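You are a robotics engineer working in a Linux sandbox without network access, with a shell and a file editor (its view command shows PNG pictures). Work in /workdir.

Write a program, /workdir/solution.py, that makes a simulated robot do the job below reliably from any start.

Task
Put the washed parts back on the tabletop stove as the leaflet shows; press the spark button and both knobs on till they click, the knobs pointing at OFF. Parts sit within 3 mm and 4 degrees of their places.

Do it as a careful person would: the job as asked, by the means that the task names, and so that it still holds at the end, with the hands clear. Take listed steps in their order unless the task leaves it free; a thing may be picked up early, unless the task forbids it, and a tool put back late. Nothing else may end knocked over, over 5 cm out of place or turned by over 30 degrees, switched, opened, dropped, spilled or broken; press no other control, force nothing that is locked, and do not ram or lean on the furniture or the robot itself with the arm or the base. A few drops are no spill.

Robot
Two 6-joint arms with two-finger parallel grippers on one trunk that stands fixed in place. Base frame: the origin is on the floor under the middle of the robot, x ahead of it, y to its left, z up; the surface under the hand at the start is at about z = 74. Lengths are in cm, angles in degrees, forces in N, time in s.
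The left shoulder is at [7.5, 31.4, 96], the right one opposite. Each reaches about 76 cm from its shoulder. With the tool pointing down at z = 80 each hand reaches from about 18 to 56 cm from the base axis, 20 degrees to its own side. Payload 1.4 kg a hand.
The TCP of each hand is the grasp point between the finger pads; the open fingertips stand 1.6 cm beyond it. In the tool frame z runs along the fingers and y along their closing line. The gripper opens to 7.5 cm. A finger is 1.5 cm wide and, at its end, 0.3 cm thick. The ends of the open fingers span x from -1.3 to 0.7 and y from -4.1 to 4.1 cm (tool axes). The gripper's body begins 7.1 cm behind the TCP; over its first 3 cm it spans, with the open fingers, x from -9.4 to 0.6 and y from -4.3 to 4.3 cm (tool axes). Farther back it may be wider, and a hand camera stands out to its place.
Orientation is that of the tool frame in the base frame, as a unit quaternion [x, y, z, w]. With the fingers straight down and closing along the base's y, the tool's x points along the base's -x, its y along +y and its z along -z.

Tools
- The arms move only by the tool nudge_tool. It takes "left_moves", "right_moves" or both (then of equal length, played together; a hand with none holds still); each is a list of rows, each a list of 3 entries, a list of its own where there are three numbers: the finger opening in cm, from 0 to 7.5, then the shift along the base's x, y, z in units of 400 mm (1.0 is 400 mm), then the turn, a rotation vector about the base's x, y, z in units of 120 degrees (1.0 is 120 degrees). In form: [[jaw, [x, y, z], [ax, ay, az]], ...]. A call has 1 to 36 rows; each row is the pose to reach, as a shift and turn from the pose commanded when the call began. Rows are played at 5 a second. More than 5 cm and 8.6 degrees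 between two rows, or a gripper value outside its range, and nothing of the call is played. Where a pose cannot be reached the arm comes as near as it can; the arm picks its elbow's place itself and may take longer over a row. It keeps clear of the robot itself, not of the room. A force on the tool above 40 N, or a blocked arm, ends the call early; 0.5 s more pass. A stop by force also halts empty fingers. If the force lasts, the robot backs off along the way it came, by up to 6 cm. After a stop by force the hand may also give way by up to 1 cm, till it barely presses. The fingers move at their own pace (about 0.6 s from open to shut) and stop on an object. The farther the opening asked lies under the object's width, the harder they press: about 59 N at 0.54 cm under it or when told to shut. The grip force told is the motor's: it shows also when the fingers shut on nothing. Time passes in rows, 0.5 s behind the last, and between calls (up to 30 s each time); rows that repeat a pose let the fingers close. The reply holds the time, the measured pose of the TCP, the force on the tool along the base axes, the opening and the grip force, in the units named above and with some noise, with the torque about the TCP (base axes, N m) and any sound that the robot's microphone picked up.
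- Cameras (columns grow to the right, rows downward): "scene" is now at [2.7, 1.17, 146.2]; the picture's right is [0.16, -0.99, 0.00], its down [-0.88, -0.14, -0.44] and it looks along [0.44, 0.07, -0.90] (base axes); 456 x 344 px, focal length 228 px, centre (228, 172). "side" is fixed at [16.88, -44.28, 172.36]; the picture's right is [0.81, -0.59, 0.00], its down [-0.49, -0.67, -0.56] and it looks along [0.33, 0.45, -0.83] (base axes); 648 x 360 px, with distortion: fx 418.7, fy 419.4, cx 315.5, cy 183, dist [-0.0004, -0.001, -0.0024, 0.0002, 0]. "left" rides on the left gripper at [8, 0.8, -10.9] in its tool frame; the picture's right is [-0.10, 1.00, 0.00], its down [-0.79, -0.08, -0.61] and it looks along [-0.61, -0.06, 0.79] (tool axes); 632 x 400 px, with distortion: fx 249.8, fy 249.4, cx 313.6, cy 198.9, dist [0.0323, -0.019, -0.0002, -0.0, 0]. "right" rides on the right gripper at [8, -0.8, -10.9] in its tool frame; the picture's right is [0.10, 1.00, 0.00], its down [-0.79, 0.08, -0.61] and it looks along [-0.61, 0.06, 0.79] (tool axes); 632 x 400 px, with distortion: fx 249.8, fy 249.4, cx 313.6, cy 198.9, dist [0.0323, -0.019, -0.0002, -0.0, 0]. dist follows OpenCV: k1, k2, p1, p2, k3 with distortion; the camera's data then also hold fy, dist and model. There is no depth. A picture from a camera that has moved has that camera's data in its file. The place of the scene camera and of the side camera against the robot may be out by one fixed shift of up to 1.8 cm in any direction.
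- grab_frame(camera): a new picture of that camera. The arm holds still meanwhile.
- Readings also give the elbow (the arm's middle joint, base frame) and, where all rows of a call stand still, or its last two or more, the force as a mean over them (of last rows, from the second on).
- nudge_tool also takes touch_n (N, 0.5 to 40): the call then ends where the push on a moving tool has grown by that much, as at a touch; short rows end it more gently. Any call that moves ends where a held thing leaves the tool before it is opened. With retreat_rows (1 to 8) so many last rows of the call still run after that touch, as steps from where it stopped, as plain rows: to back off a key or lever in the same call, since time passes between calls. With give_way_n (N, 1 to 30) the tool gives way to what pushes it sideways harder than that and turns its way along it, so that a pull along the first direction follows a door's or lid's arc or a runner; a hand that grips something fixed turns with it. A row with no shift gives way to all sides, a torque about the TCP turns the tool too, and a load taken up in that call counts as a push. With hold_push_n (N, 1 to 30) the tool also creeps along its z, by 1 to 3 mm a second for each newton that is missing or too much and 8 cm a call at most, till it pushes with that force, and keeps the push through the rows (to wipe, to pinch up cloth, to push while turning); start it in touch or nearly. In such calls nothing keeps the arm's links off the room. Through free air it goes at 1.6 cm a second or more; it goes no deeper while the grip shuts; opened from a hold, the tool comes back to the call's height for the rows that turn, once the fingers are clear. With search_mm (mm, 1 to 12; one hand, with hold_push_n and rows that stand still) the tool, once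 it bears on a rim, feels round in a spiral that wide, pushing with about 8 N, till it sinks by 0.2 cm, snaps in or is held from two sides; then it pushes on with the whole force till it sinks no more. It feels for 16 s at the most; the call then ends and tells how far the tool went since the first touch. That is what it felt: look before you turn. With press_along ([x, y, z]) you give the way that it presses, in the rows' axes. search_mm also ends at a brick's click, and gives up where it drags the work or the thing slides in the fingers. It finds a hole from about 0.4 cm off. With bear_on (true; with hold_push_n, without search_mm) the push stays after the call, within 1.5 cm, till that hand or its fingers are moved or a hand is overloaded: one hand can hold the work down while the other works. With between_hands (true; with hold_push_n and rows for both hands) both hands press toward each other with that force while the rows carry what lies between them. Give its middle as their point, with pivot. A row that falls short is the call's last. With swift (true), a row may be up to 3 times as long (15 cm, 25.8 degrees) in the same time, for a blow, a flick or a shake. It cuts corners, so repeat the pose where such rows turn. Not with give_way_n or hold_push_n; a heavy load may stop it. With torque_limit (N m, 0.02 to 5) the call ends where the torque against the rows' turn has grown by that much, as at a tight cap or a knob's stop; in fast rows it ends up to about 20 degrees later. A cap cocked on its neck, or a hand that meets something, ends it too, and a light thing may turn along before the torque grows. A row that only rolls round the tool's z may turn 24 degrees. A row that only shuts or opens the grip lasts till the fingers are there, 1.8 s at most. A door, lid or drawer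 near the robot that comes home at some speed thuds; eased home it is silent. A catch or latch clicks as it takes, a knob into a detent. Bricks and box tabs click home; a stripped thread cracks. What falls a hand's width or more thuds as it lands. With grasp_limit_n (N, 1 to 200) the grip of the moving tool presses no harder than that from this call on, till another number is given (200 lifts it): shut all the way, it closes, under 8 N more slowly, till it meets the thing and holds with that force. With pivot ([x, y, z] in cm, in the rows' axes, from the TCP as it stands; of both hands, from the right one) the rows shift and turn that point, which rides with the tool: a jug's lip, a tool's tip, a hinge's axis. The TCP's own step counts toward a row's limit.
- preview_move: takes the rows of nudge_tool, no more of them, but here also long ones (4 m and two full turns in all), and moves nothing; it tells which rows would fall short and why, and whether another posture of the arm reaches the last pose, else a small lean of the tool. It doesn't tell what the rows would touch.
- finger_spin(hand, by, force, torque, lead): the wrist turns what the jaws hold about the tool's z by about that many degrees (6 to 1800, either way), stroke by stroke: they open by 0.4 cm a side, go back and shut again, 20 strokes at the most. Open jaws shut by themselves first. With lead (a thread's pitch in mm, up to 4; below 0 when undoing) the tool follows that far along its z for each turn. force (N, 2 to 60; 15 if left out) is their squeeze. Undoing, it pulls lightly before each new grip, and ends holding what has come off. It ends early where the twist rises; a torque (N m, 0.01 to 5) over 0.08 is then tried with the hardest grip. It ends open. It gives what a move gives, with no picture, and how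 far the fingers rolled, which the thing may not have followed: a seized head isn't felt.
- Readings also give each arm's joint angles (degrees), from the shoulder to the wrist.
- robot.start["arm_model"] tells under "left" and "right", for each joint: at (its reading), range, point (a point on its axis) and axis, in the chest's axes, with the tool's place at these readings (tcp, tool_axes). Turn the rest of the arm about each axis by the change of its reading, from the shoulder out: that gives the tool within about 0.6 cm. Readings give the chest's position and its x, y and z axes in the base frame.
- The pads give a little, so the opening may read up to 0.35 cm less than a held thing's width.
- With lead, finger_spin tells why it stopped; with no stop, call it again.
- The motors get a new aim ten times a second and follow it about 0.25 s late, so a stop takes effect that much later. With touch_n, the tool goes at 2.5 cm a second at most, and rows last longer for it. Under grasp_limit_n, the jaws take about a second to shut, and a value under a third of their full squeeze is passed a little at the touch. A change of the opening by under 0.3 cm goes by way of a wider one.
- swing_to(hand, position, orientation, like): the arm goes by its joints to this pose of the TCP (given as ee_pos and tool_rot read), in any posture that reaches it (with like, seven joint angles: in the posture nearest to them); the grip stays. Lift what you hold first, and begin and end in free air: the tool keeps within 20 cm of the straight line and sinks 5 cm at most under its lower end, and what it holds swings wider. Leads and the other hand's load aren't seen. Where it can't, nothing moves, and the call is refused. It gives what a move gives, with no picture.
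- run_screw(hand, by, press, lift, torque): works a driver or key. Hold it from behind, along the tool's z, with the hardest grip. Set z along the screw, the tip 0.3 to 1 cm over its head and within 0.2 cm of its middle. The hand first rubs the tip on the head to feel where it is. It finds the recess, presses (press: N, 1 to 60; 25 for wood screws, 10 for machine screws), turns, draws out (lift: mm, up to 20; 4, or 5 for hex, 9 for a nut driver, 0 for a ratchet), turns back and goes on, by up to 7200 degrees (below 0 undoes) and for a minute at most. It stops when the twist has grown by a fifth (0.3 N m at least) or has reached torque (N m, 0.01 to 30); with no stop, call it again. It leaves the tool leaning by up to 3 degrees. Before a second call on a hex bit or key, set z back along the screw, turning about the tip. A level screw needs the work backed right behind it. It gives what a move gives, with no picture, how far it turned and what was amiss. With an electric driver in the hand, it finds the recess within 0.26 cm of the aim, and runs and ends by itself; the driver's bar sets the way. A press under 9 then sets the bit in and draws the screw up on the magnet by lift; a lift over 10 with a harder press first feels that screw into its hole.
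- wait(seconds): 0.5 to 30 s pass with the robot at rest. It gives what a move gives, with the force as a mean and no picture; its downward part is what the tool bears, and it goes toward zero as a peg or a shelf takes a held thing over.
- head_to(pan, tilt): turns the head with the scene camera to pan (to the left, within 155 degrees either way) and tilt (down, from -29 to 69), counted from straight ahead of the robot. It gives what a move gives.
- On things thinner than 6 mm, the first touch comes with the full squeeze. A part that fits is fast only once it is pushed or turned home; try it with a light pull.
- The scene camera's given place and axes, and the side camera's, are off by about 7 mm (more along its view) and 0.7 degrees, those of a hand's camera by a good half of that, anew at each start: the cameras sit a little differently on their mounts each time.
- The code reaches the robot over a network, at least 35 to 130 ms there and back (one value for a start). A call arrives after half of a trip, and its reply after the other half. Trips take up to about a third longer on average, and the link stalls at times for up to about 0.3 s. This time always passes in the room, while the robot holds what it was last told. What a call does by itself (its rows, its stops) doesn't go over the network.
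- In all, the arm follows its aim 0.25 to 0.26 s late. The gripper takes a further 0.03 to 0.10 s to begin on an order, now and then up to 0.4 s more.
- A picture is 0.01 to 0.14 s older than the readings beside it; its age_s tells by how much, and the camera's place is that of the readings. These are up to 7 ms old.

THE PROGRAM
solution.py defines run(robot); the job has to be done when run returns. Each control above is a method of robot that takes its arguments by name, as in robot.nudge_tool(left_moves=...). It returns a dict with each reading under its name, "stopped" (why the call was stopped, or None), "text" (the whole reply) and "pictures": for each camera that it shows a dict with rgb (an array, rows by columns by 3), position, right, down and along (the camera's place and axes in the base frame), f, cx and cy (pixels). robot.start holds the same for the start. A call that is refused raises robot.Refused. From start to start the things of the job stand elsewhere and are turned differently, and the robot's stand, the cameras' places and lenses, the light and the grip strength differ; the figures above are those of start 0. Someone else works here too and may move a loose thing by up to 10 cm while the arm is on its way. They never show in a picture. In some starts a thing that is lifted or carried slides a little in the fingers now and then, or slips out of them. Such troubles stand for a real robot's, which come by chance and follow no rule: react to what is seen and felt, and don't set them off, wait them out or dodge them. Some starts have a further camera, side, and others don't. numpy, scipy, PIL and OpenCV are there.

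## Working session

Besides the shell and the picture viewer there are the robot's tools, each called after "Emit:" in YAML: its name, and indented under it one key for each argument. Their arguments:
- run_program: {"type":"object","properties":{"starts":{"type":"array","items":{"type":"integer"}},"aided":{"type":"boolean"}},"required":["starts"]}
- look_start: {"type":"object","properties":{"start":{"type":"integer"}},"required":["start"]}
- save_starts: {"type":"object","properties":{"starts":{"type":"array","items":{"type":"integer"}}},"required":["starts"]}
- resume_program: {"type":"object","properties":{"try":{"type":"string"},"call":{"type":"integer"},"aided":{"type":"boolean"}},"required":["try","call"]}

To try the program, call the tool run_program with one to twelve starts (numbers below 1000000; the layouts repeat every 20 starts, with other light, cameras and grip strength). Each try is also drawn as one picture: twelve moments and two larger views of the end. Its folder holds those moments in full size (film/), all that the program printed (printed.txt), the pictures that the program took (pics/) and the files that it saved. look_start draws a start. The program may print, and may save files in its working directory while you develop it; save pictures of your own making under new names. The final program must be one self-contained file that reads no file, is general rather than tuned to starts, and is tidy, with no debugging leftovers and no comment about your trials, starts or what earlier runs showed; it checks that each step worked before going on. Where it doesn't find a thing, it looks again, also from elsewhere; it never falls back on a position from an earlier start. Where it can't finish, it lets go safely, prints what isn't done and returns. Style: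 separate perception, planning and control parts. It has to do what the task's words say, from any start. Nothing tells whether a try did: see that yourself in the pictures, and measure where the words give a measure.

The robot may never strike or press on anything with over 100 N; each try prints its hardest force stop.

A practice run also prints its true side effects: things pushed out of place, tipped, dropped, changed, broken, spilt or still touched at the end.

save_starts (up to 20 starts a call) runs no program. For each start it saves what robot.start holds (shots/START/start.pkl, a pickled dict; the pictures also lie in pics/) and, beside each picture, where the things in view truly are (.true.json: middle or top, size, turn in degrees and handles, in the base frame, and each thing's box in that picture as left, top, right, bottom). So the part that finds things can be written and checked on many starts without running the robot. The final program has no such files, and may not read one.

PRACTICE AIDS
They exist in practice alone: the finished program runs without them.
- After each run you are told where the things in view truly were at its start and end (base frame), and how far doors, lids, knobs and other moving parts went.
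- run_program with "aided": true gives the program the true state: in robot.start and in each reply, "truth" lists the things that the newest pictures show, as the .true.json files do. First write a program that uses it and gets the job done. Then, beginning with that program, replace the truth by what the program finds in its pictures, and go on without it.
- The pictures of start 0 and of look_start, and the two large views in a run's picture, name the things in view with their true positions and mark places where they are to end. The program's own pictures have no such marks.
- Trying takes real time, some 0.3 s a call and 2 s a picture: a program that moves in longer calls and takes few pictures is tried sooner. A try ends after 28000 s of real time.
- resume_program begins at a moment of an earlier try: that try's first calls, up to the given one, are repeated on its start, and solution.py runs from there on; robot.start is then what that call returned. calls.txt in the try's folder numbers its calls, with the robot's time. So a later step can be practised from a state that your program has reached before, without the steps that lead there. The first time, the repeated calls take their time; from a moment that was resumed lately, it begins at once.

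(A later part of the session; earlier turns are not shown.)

Emit:
run_program:
  starts: [0]
  aided: true

```text
start 0: the program ran to its end; ended at 48 s after 58 calls; force stops 0; side effects: none; picture: runs/002_start0/film.png
truly, at the start (base frame, cm): tabletop stove middle [43.8, 12.5, 78.3], turned -90.0 degrees; drip pan middle [55.5, 53.6, 75.3], turned -92.0 degrees; pan support middle [36.2, 54.3, 77.3], turned -92.0 degrees; large burner head middle [59.0, 38.8, 75.7], turned -92.0 degrees; large flame ring middle [51.5, -36.5, 75.1], turned 146.0 degrees; large burner cap middle [41.0, 39.4, 75.3], turned -92.0 degrees; drip pan middle [65.3, -30.0, 75.2], turned -91.0 degrees; pan support middle [34.8, -32.9, 77.3], turned 81.0 degrees; small burner head middle [64.4, -13.6, 75.5], turned 126.0 degrees; small flame ring middle [50.0, 39.1, 75.2], turned -92.0 degrees; small burner cap middle [49.8, -26.1, 75.3], turned -145.0 degrees; stove knob middle [33.4, 36.7, 76.0], turned 76.0 degrees; stove knob middle [29.1, -17.6, 76.0], turned -71.0 degrees; spark button middle [49.2, -19.7, 75.6], turned -35.0 degrees; teal draining board middle [45.8, 48.2, 74.3], turned -92.0 degrees; green draining board middle [46.1, -22.2, 74.3], turned -90.0 degrees
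truly, at the end (base frame, cm): tabletop stove middle [43.8, 12.5, 78.3], turned -90.0 degrees; drip pan middle [55.5, 53.6, 75.3], turned -92.0 degrees; pan support middle [36.2, 54.3, 77.3], turned -92.0 degrees; large burner head middle [59.0, 38.8, 75.7], turned -92.0 degrees; large flame ring middle [51.5, -36.5, 75.1], turned 146.0 degrees; large burner cap middle [41.0, 39.4, 75.3], turned -92.0 degrees; drip pan middle [65.3, -30.0, 75.2], turned -91.0 degrees; pan support middle [34.8, -32.9, 77.3], turned 81.0 degrees; small burner head middle [64.4, -13.6, 75.5], turned 126.0 degrees; small flame ring middle [50.0, 39.1, 75.2], turned -92.0 degrees; small burner cap middle [49.8, -26.1, 75.3], turned -145.0 degrees; stove knob middle [33.4, 36.7, 76.0], turned 76.0 degrees; stove knob middle [29.1, -17.6, 76.0], turned -71.0 degrees; spark button middle [49.2, -19.7, 75.6], turned -35.0 degrees; green draining board middle [46.1, -22.2, 74.3], turned -90.0 degrees; teal draining board middle [45.8, 48.2, 74.3], turned -92.0 degrees
go left [ 45  35 100] err [0.04 0.01 0.1 ] [-0.3  0.1 -0.3] None []
go left [ 65  22 102] err [-0.15  0.02 -0.18] [ 0.4 -0.1  0.6] None []
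go left [ 77  20 100] err [0.08 0.18 0.12] [-0.2 -0.2 -0.1] None []
go left [74 20 93] err [-0.08 -0.01 -0.12] [-0.1  0.6 -0.4] None []
go left [69 20 87] err [ 0.08 -0.22  0.24] [ 0.2 -0.6 -0. ] None []
go left [55 22 86] err [ 0.   -0.12 -0.22] [ 0.2 -0.1  0.1] None []
go left [49.  22.7 87. ] err [0.   0.08 0.15] [ 0.   0.3 -0.1] None []
go left [40.  22.7 85. ] err [-0.01  0.16 -0.19] [0.  0.3 0.3] None []
go left [42.  22.7 86. ] err [-0.08 -0.14 -0.01] [ 0.  -0.1  0. ] None []
go left [38 13 88] err [ 0.14 -0.02  0.13] [ 0.  -0.5 -0.3] None []
go left [44 39 88] err [-0.04  0.04 -0.04] [ 0.1 -0.1  0.3] None []
go left [38 38 81] err [-0.08 -0.19 -0.01] [0.1 0.3 0. ] None []
go left [46 39 81] err [0.11 0.23 0.29] [-0.2  0.1 -0.1] None []
go left [55 39 81] err [-0.1  -0.09 -0.14] [-0.2 -0.3 -0. ] None []
go left [62 39 81] err [ 0.17  0.   -0.05] [ 0.3  0.2 -0.1] None []
go left [60 54 83] err [0.13 0.02 0.12] [ 0.2 -0.1 -0. ] None []
go left [43 54 87] err [-0.01 -0.04 -0.37] [-0.2 -0.2  0.5] None []
go left [25 50 98] err [0.05 0.02 0.05] [0.1 0.1 0.1] None []
go right [ 45 -25 100] err [-0.36  0.08 -0.01] [0.1 0.  0.4] None []
go right [ 62  -8 102] err [ 0.26 -0.21 -0.08] [ 0.1  0.4 -0.4] None []
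go right [ 73  -3 100] err [-0.09  0.01 -0.61] [-0.4  1.  -0.1] None []
go right [72 -3 93] err [0.21 0.16 0.63] [ 0.4 -1.5 -0.1] None []
go right [67 -2 87] err [ 0.   -0.03  0.17] [-0.   0.   0.3] None []
go right [52  3 87] err [-0.01 -0.03 -0.31] [-0.1  0.1 -0.1] None []
go right [ 53 -20  87] err [-0.12  0.1   0.16] [ 0.2 -0.2 -0.3] None []
go right [ 53 -22  81] err [ 0.1  -0.1   0.36] [ 0.  -0.2  0. ] None []
go right [ 66 -13  82] err [-0.43 -0.15 -0.86] [-0.5  1.5  0.2] None []
go right [ 56 -36  82] err [0.24 0.2  0.18] [-0.1 -1.2  0.1] None []
go right [ 45 -33  88] err [0.16 0.05 0.26] [ 0.3 -0.4  0. ] None []
go right [ 33 -18  88] err [ 0.01 -0.11  0.32] [-0.3  0.3  0.3] None []
go right [ 33 -18  81] err [-0.05  0.    0.01] [ 0.   0.  -0.1] None []
```

```bash
cd /workdir; ls runs/002_start0 runs/002_start0/pics; head -20 runs/002_start0/calls.txt; ls
```

```text
runs/002_start0:
calls.txt
film
film.png
log.pkl
pics
printed.txt
solution.py

runs/002_start0/pics:
000_left.json
000_left.png
000_right.json
000_right.png
000_scene.json
000_scene.png
000_side.json
000_side.png
005_left.json
005_left.png
007_left.json
007_left.png
009_left.json
009_left.png
011_left.json
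011_left.png
014_left.json
014_left.png
016_left.json
016_left.png
018_left.json
018_left.png
020_left.json
020_left.png
023_left.json
023_left.png
025_left.json
025_left.png
027_left.json
027_left.png
029_left.json
029_left.png
032_left.json
032_left.png
034_left.json
034_left.png
036_left.json
036_left.png
039_left.json
039_left.png
044_right.json
044_right.png
046_right.json
046_right.png
048_right.json
048_right.png
050_right.json
050_right.png
054_right.json
054_right.png
056_right.json
056_right.png
058_right.json
058_right.png
061_right.json
061_right.png
064_right.json
064_right.png
065_scene.json
065_scene.png
066_side.json
066_side.png
1 2.1 s nudge_tool
2 3.9 s nudge_tool
3 5.4 s nudge_tool
4 5.5 s grab_frame
5 6.5 s nudge_tool
6 6.5 s grab_frame
7 7.6 s nudge_tool
8 7.6 s grab_frame
9 9.1 s nudge_tool
10 9.2 s grab_frame
11 10.6 s nudge_tool
12 10.7 s grab_frame
13 11.9 s nudge_tool
14 12.0 s grab_frame
15 13.4 s nudge_tool
16 13.5 s grab_frame
17 14.9 s nudge_tool
18 15.0 s grab_frame
19 17.0 s nudge_tool
20 17.1 s grab_frame
dev
pics
runs
shots
solution.py
start0
v
```

```bash
cd /workdir; cat > dev/mont.py <<'E'
import sys,cv2,numpy as np,glob,os
def mont(ims,cols,out,labels=None):
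    h=max(i.shape[0] for i in ims);w=max(i.shape[1] for i in ims)
    rows=(len(ims)+cols-1)//cols
    M=np.zeros((rows*h,cols*w,3),np.uint8)
    for k,i in enumerate(ims):
        i=i.copy()
        if labels: cv2.putText(i,str(labels[k]),(3,14),0,.5,(0,255,255),1)
        M[k//cols*h:k//cols*h+i.shape[0],k%cols*w:k%cols*w+i.shape[1]]=i
    cv2.imwrite(out,M)
if __name__=='__main__':
    d=sys.argv[1];sc=float(sys.argv[2]);cols=int(sys.argv[3]);ims=[];lab=[]
    crop=eval(os.environ.get('CROP','None'))
    for n in sys.argv[4:]:
        f=glob.glob(f'{d}/pics/{int(n):03d}_*.png')[0]
        i=cv2.imread(f)
        if 'left' in f or 'right' in f: i=i[::-1,::-1]
        if crop: i=i[crop[1]:crop[3],crop[0]:crop[2]]
        ims.append(cv2.resize(i,None,fx=sc,fy=sc,interpolation=cv2.INTER_CUBIC));lab.append(n)
    mont(ims,cols,os.environ.get('OUT','v/a.png'),lab)
E
python3 dev/mont.py runs/002_start0 1.4 2 5 44 7 46 9 48
```

```text
(no output)
```

View /workdir/v/a.png

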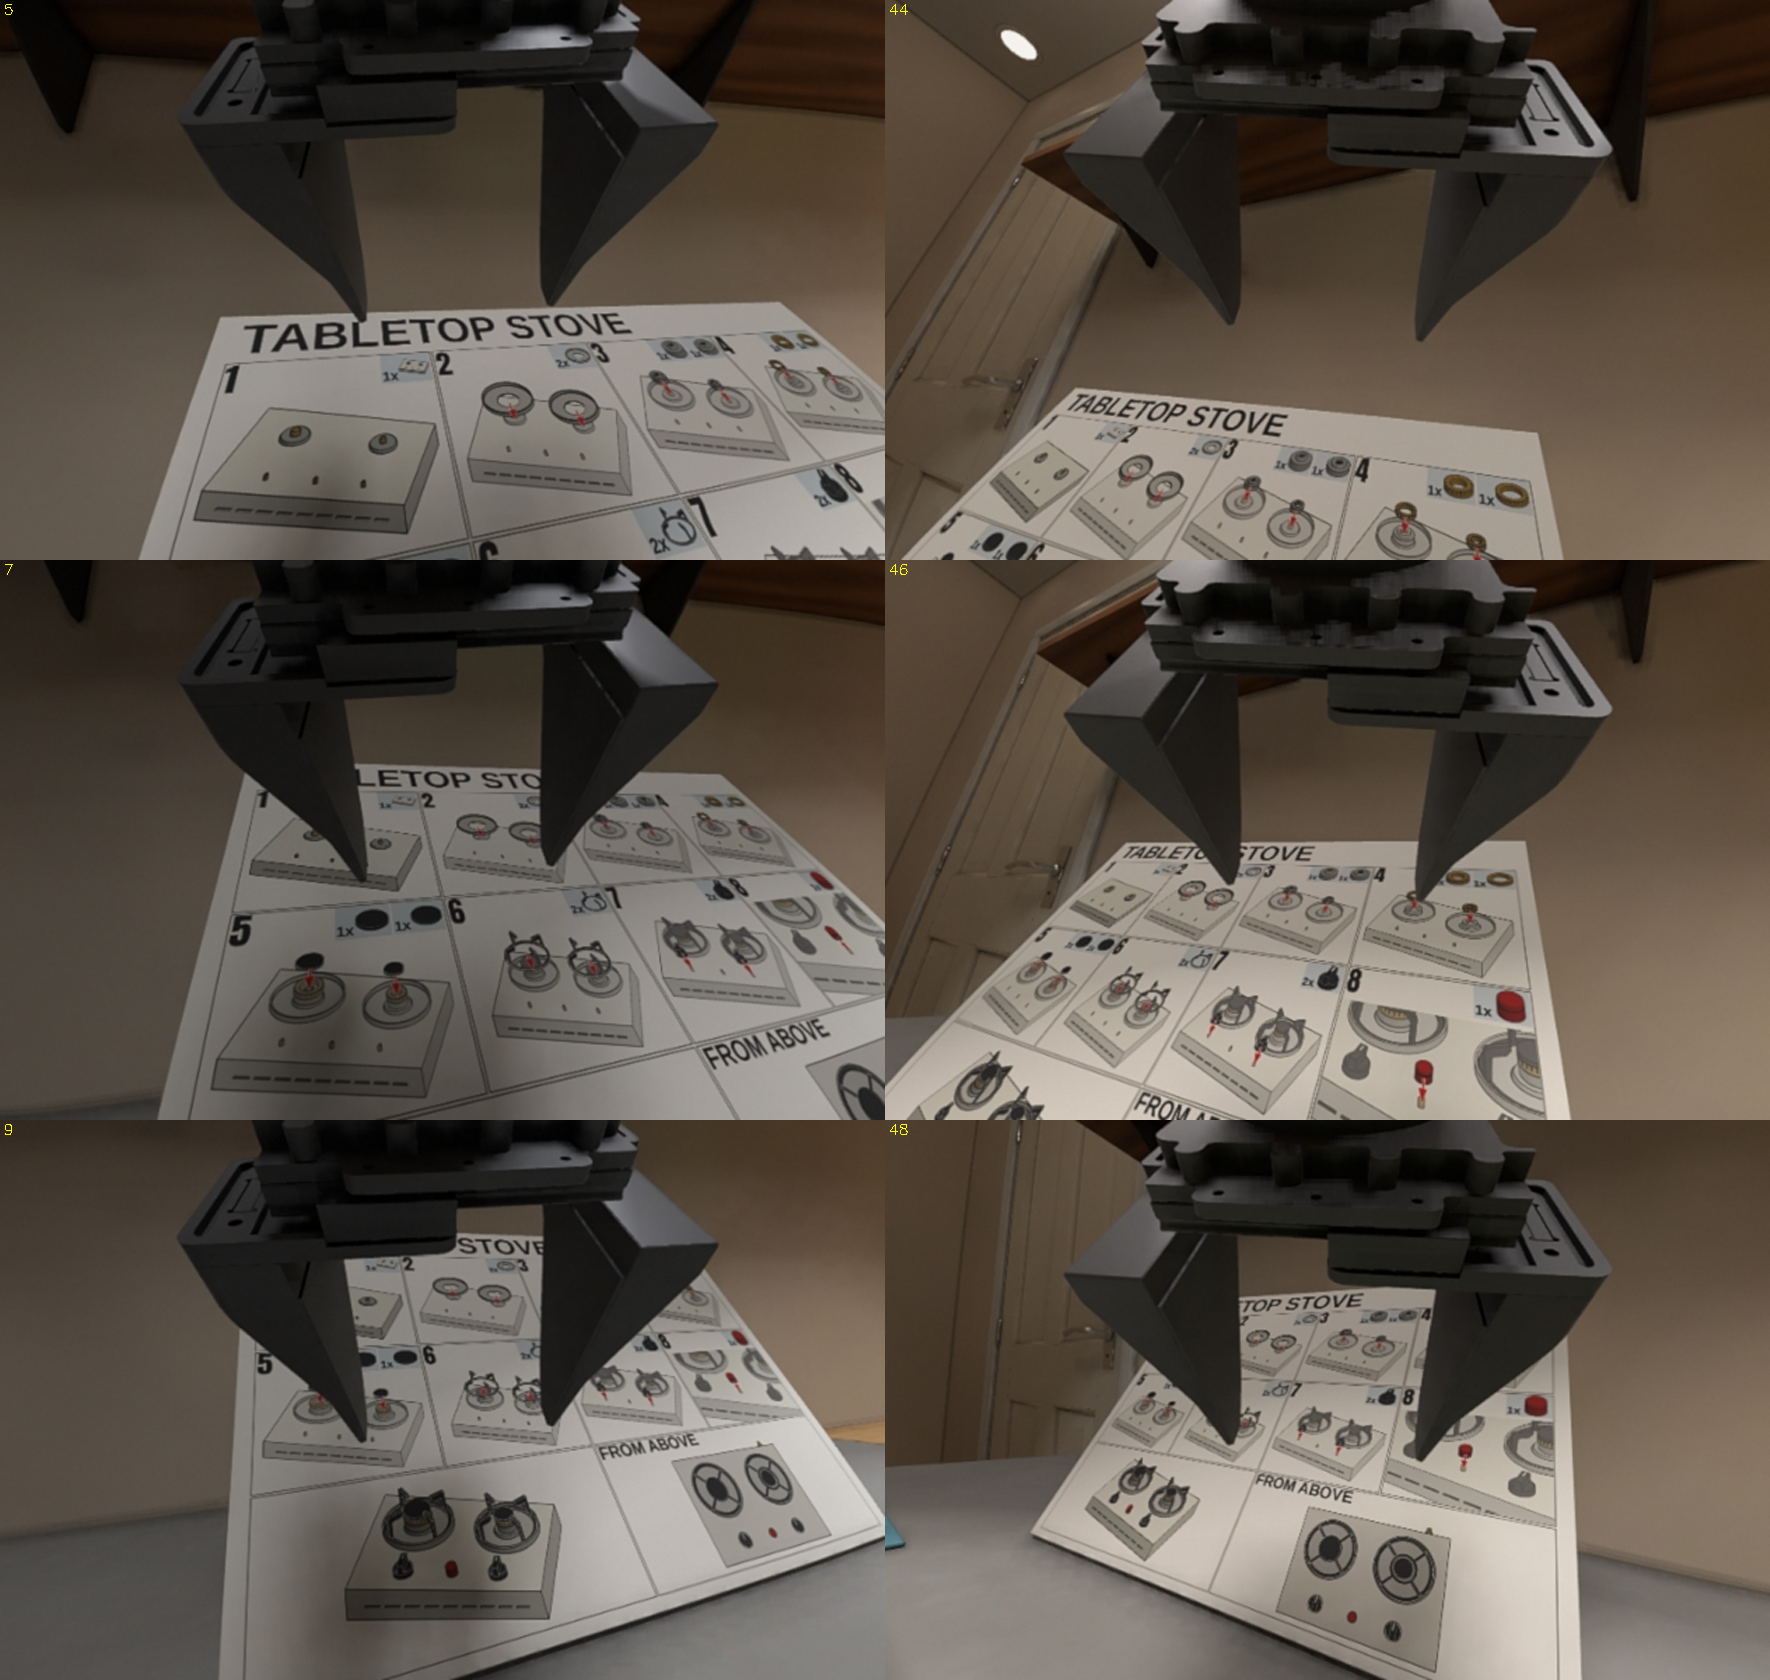

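```bash
cd /workdir; python3 dev/mont.py runs/002_start0 1.4 2 11 14 16 18 20 50;  OUT=v/b.png python3 dev/mont.py runs/002_start0 1.4 2 23 25 27 29 32 34; OUT=v/c.png python3 dev/mont.py runs/002_start0 1.4 2 36 54 56 58 61 64; OUT=v/d.png CROP='(130,200,560,400)' python3 dev/mont.py runs/002_start0 4 1 48 9
```

```text
(no output)
```

View /workdir/v/a.png

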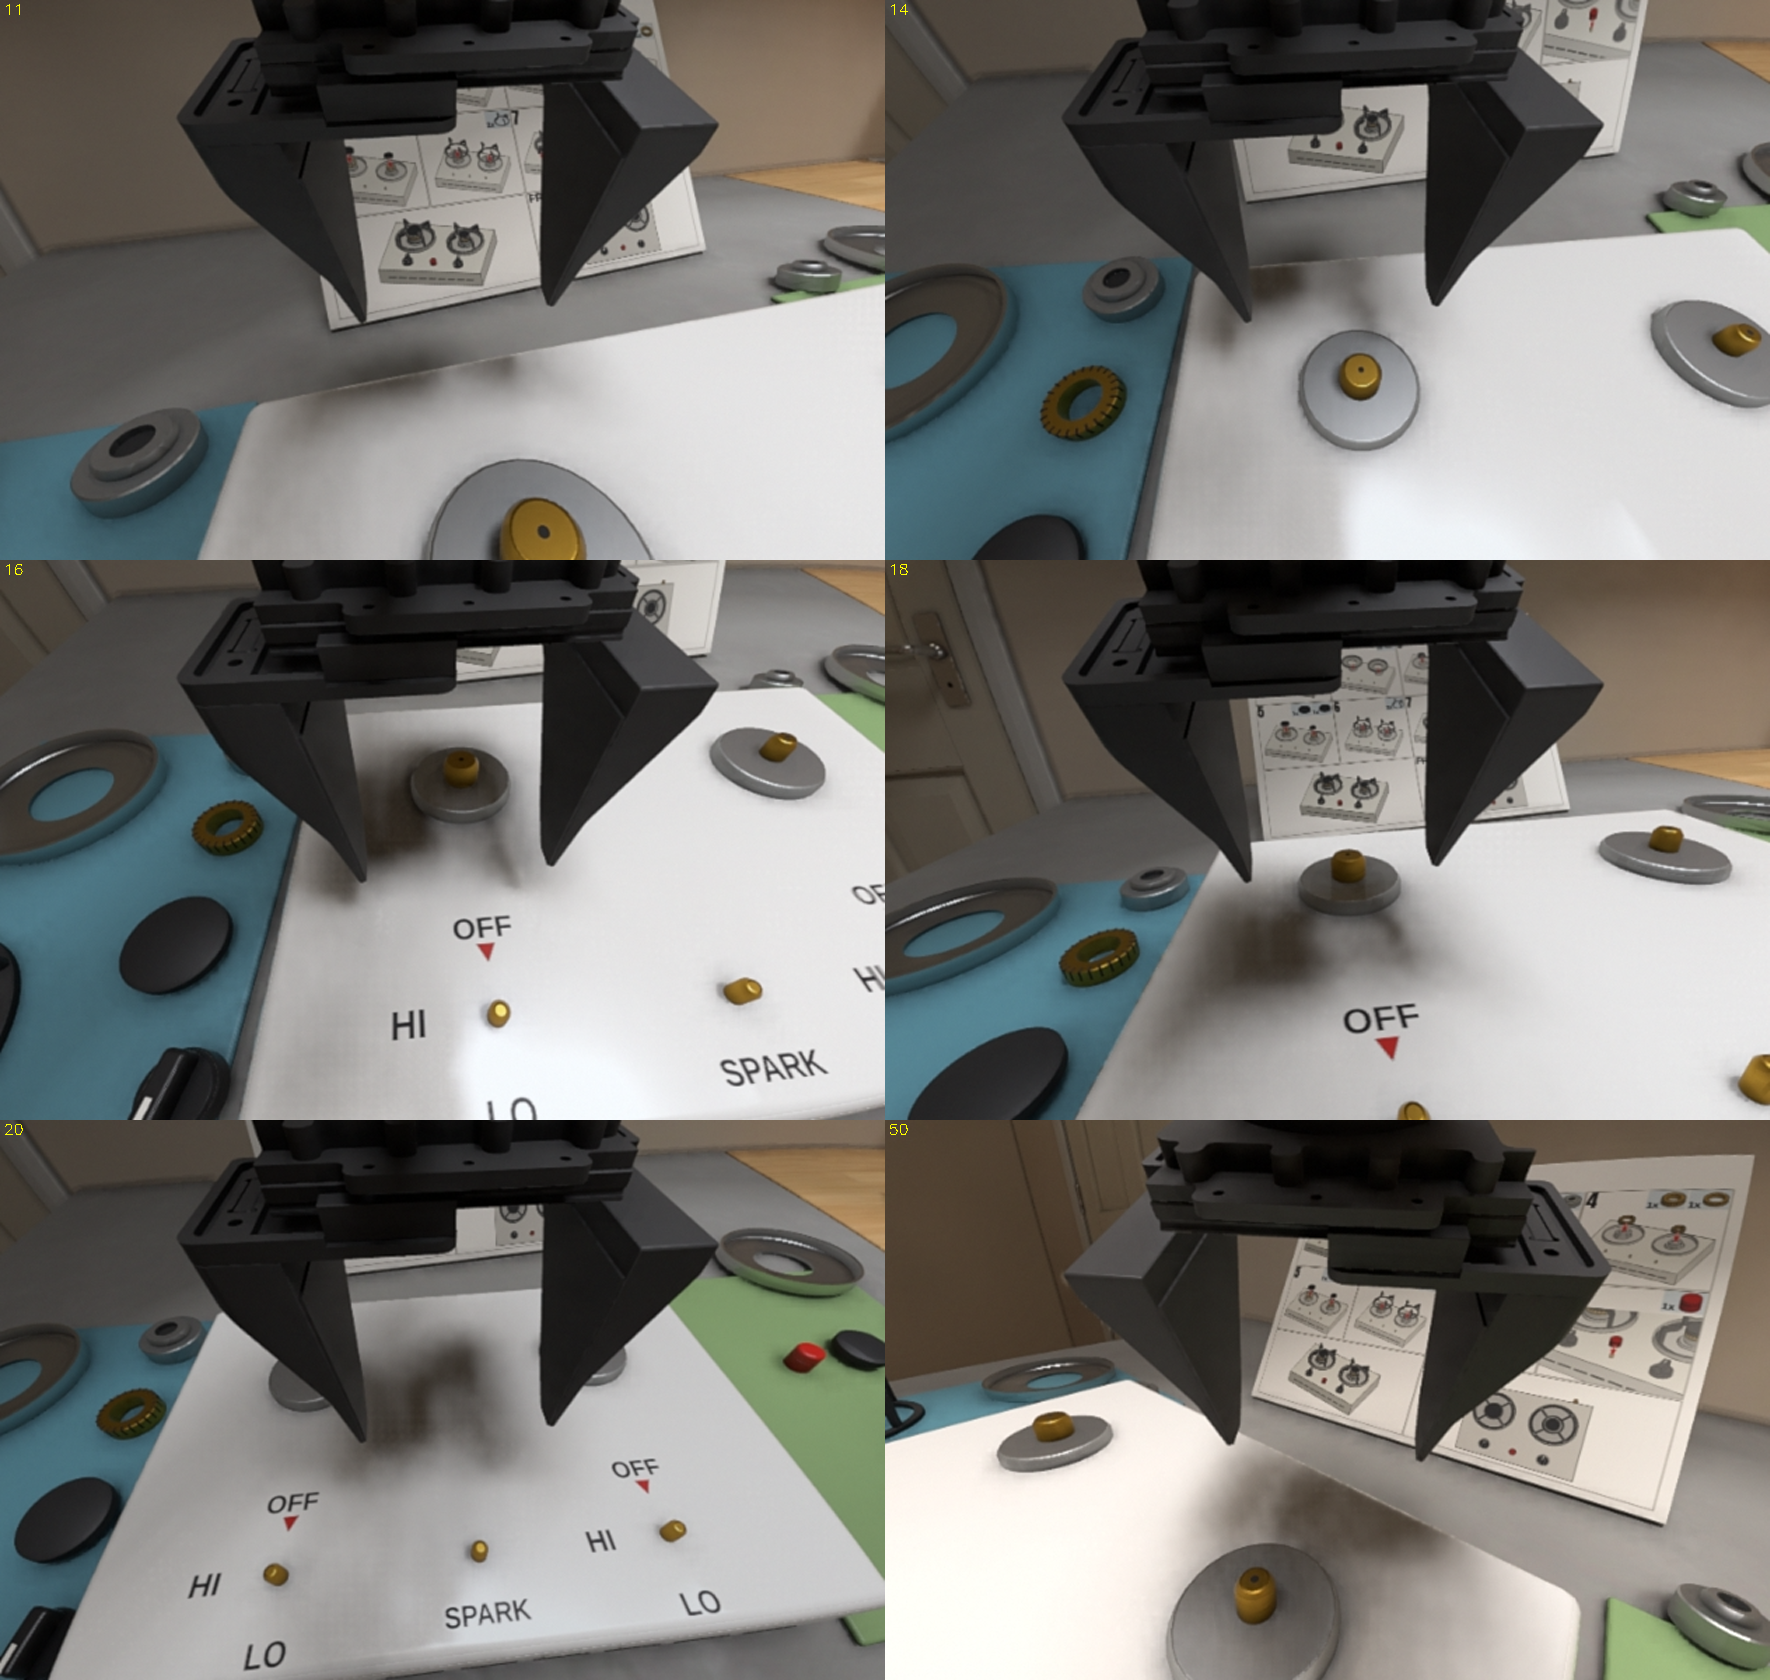

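View /workdir/v/b.png

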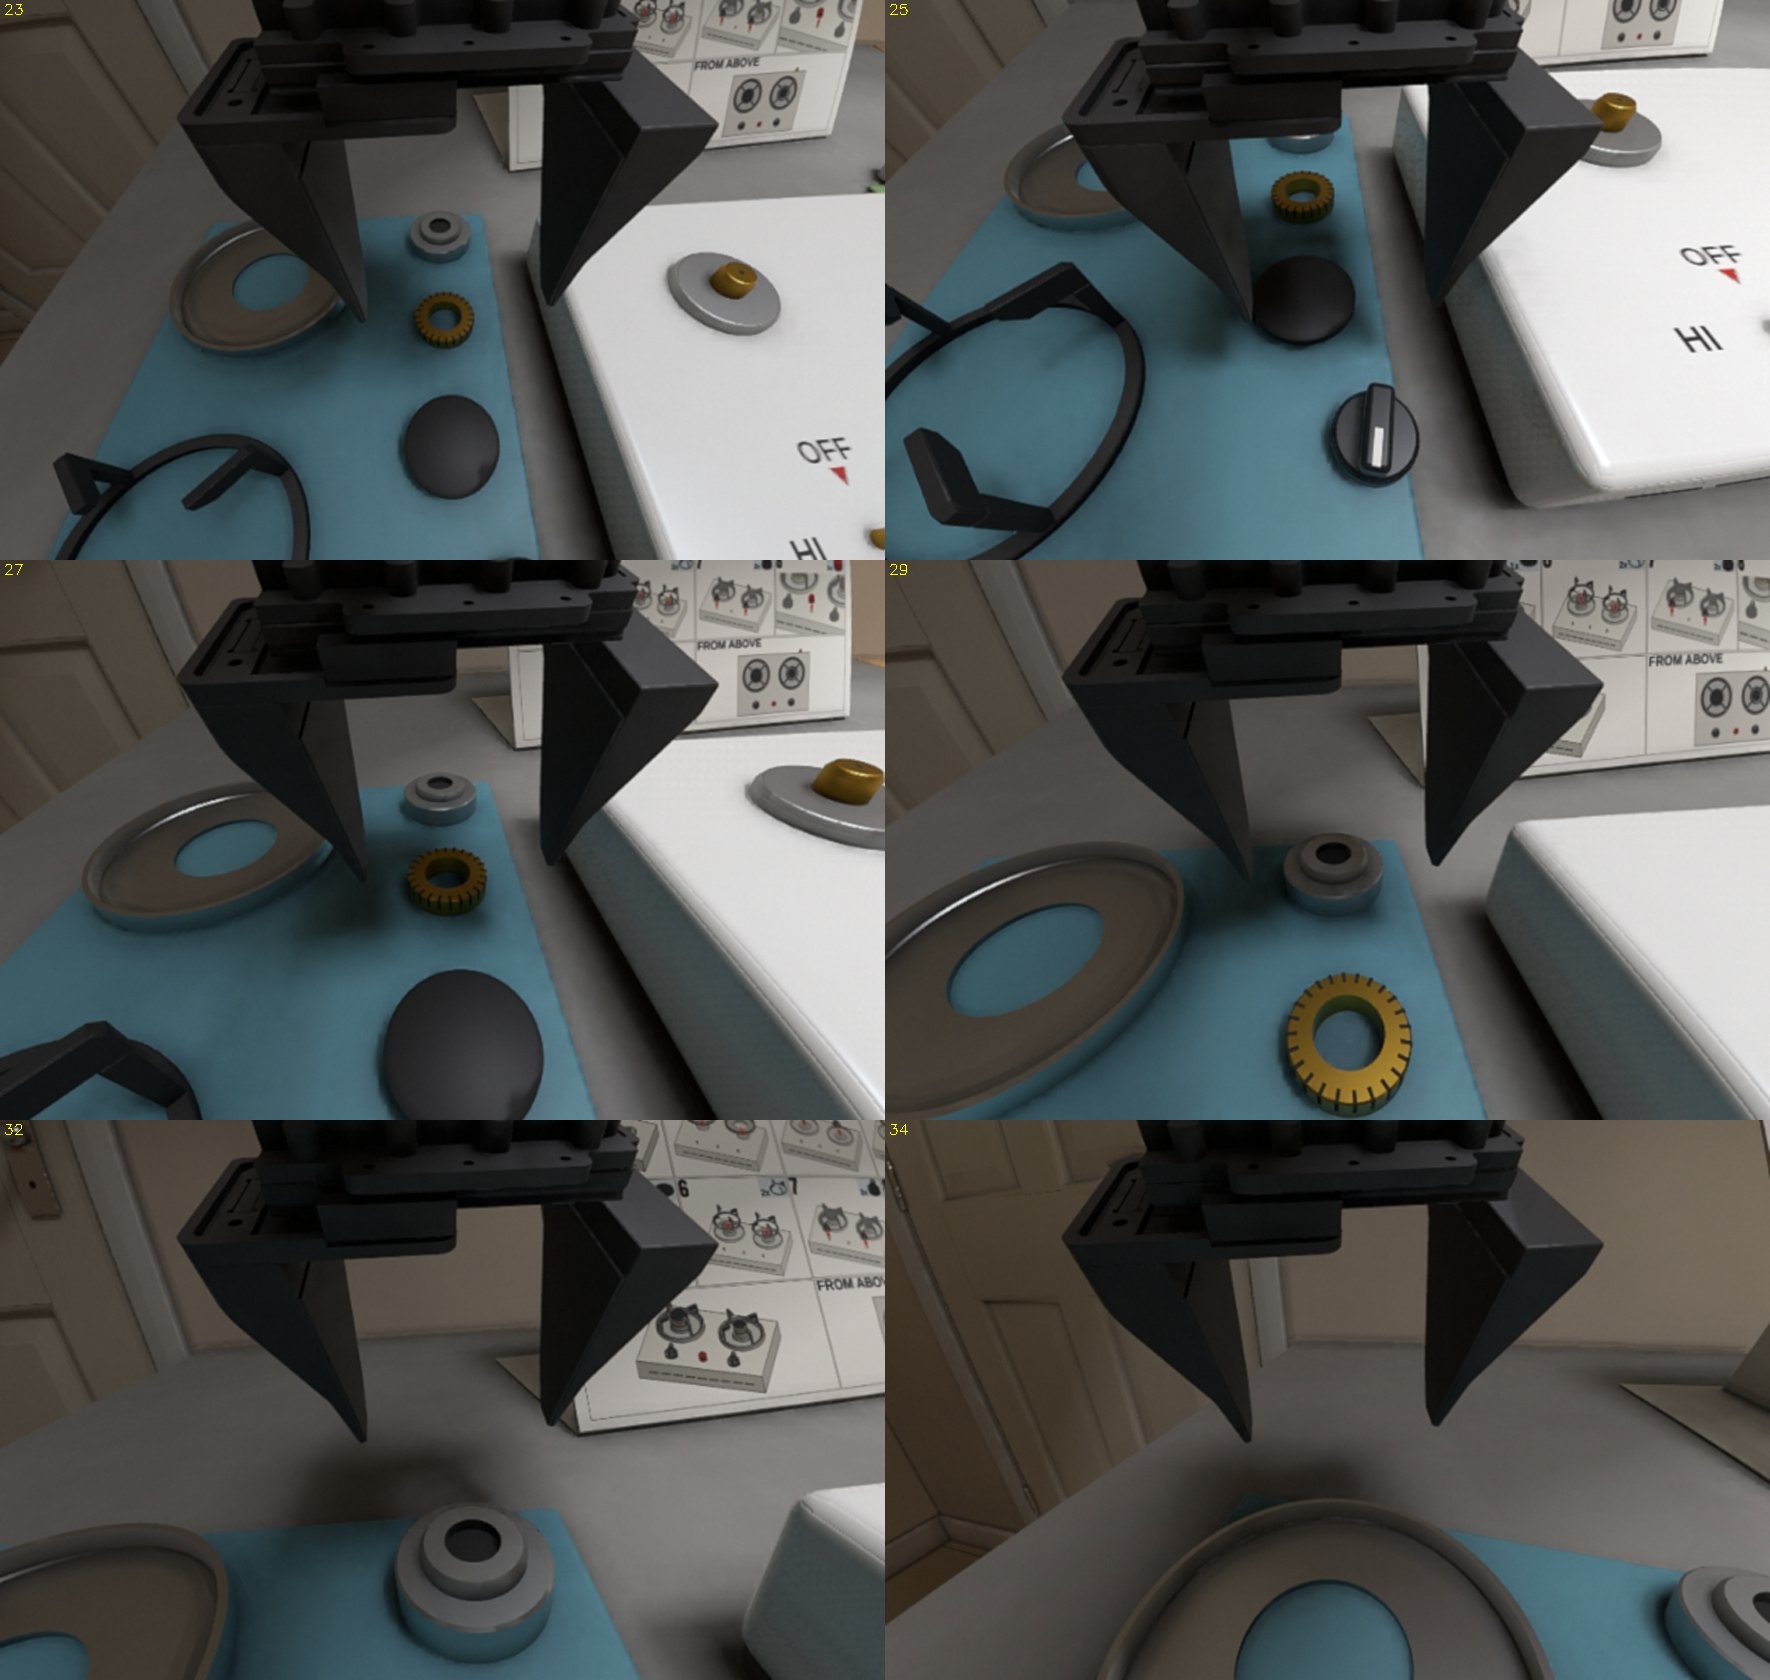

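View /workdir/v/c.png

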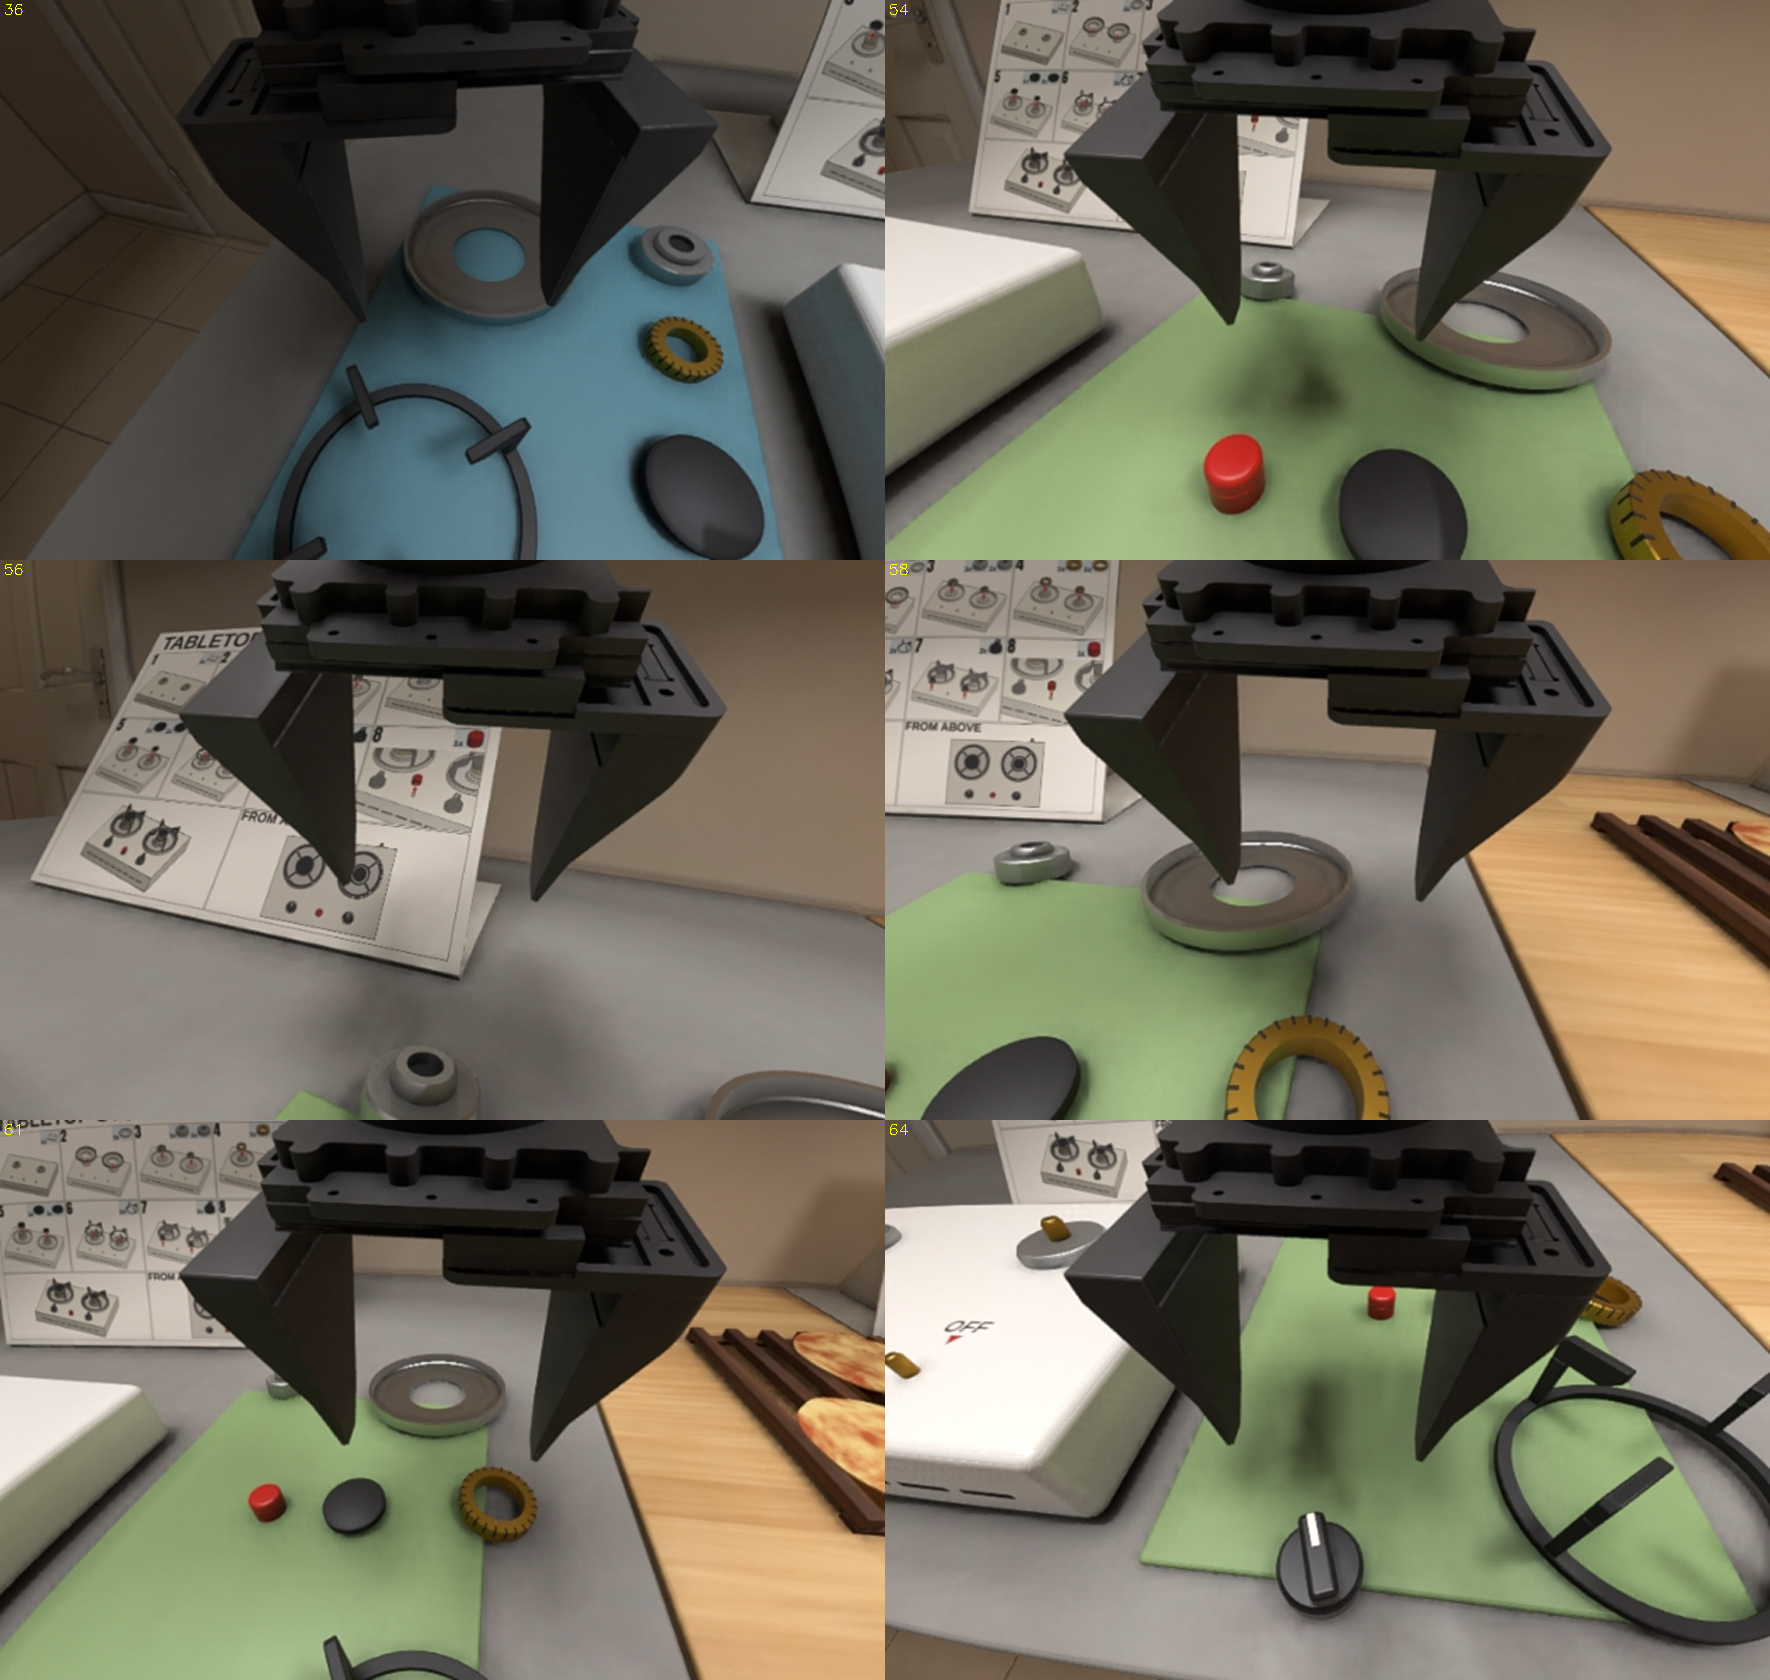

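View /workdir/v/d.png

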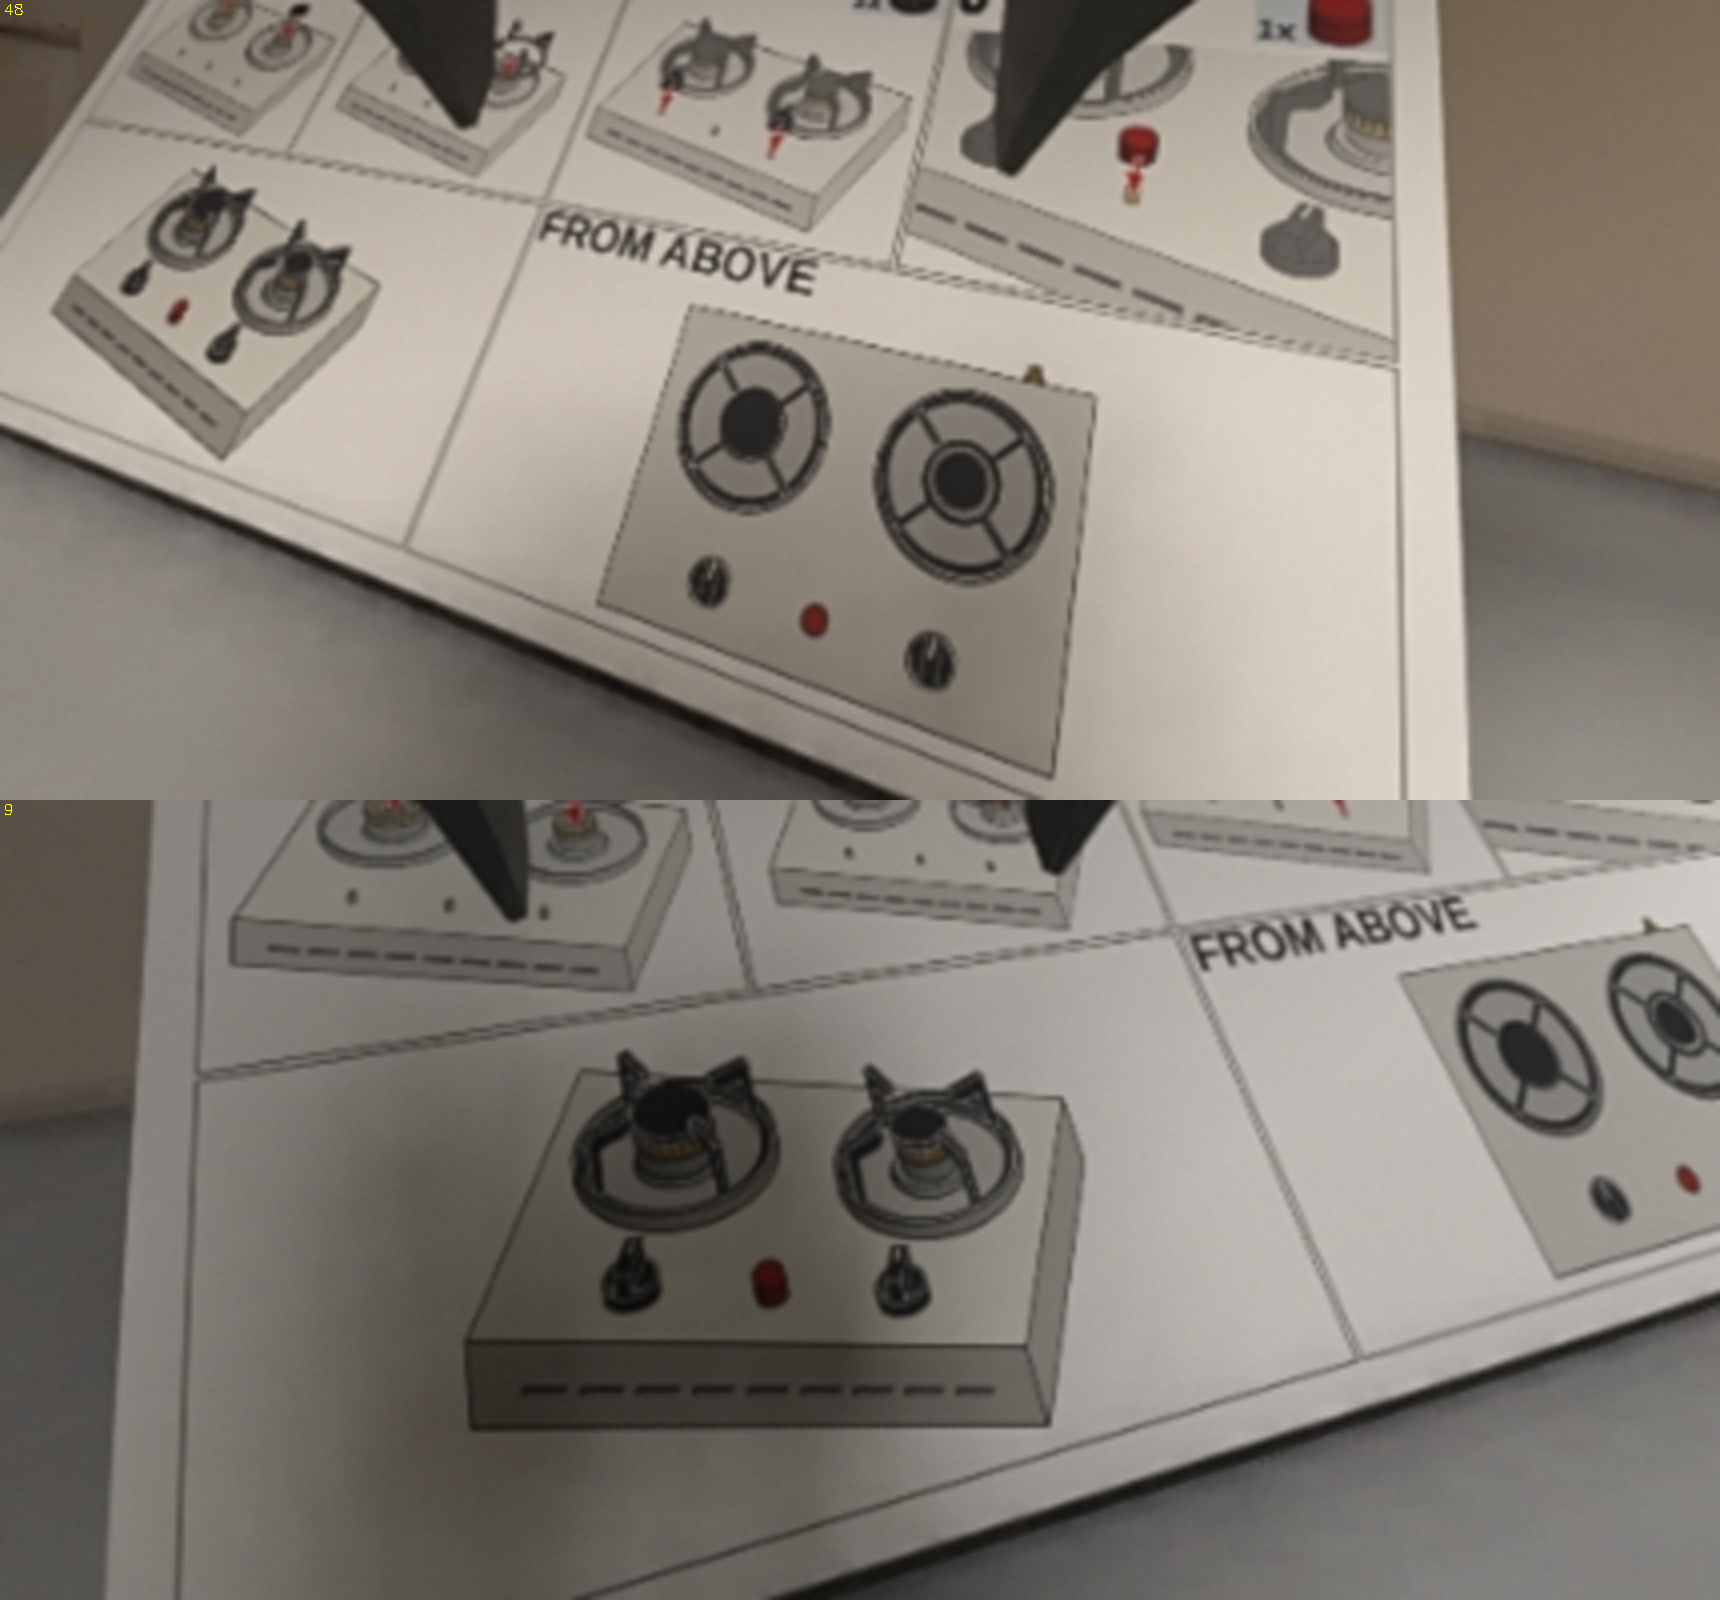

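```bash
cd /workdir; python3 - <<'E'
import sys; sys.path.insert(0,'dev')
from mont import *
ims=[];lab=[]
for i in range(20):
    im=cv2.imread(f'shots/{i}/pics/000_right.png')[::-1,::-1]
    ims.append(im[120:400,0:400]);lab.append(i)
mont(ims,4,'v/a.png',lab)
ims=[]
for n,(x,y) in [('014_left',(340,275)),('016_left',(350,320)),('025_left',(350,310)),('032_left',(338,335)),('029_left',(330,345)),('054_right',(250,340)),('064_right',(310,320)),('050_right',(265,340)),('056_right',(300,345))]:
    im=cv2.imread(f'runs/002_start0/pics/{n}.png')[::-1,::-1]
    y=min(y,340)
    ims.append(cv2.resize(im[y-60:y+60,x-60:x+60],None,fx=5,fy=5,interpolation=cv2.INTER_NEAREST))
mont(ims,3,'v/b.png')
E
```

```text
(no output)
```

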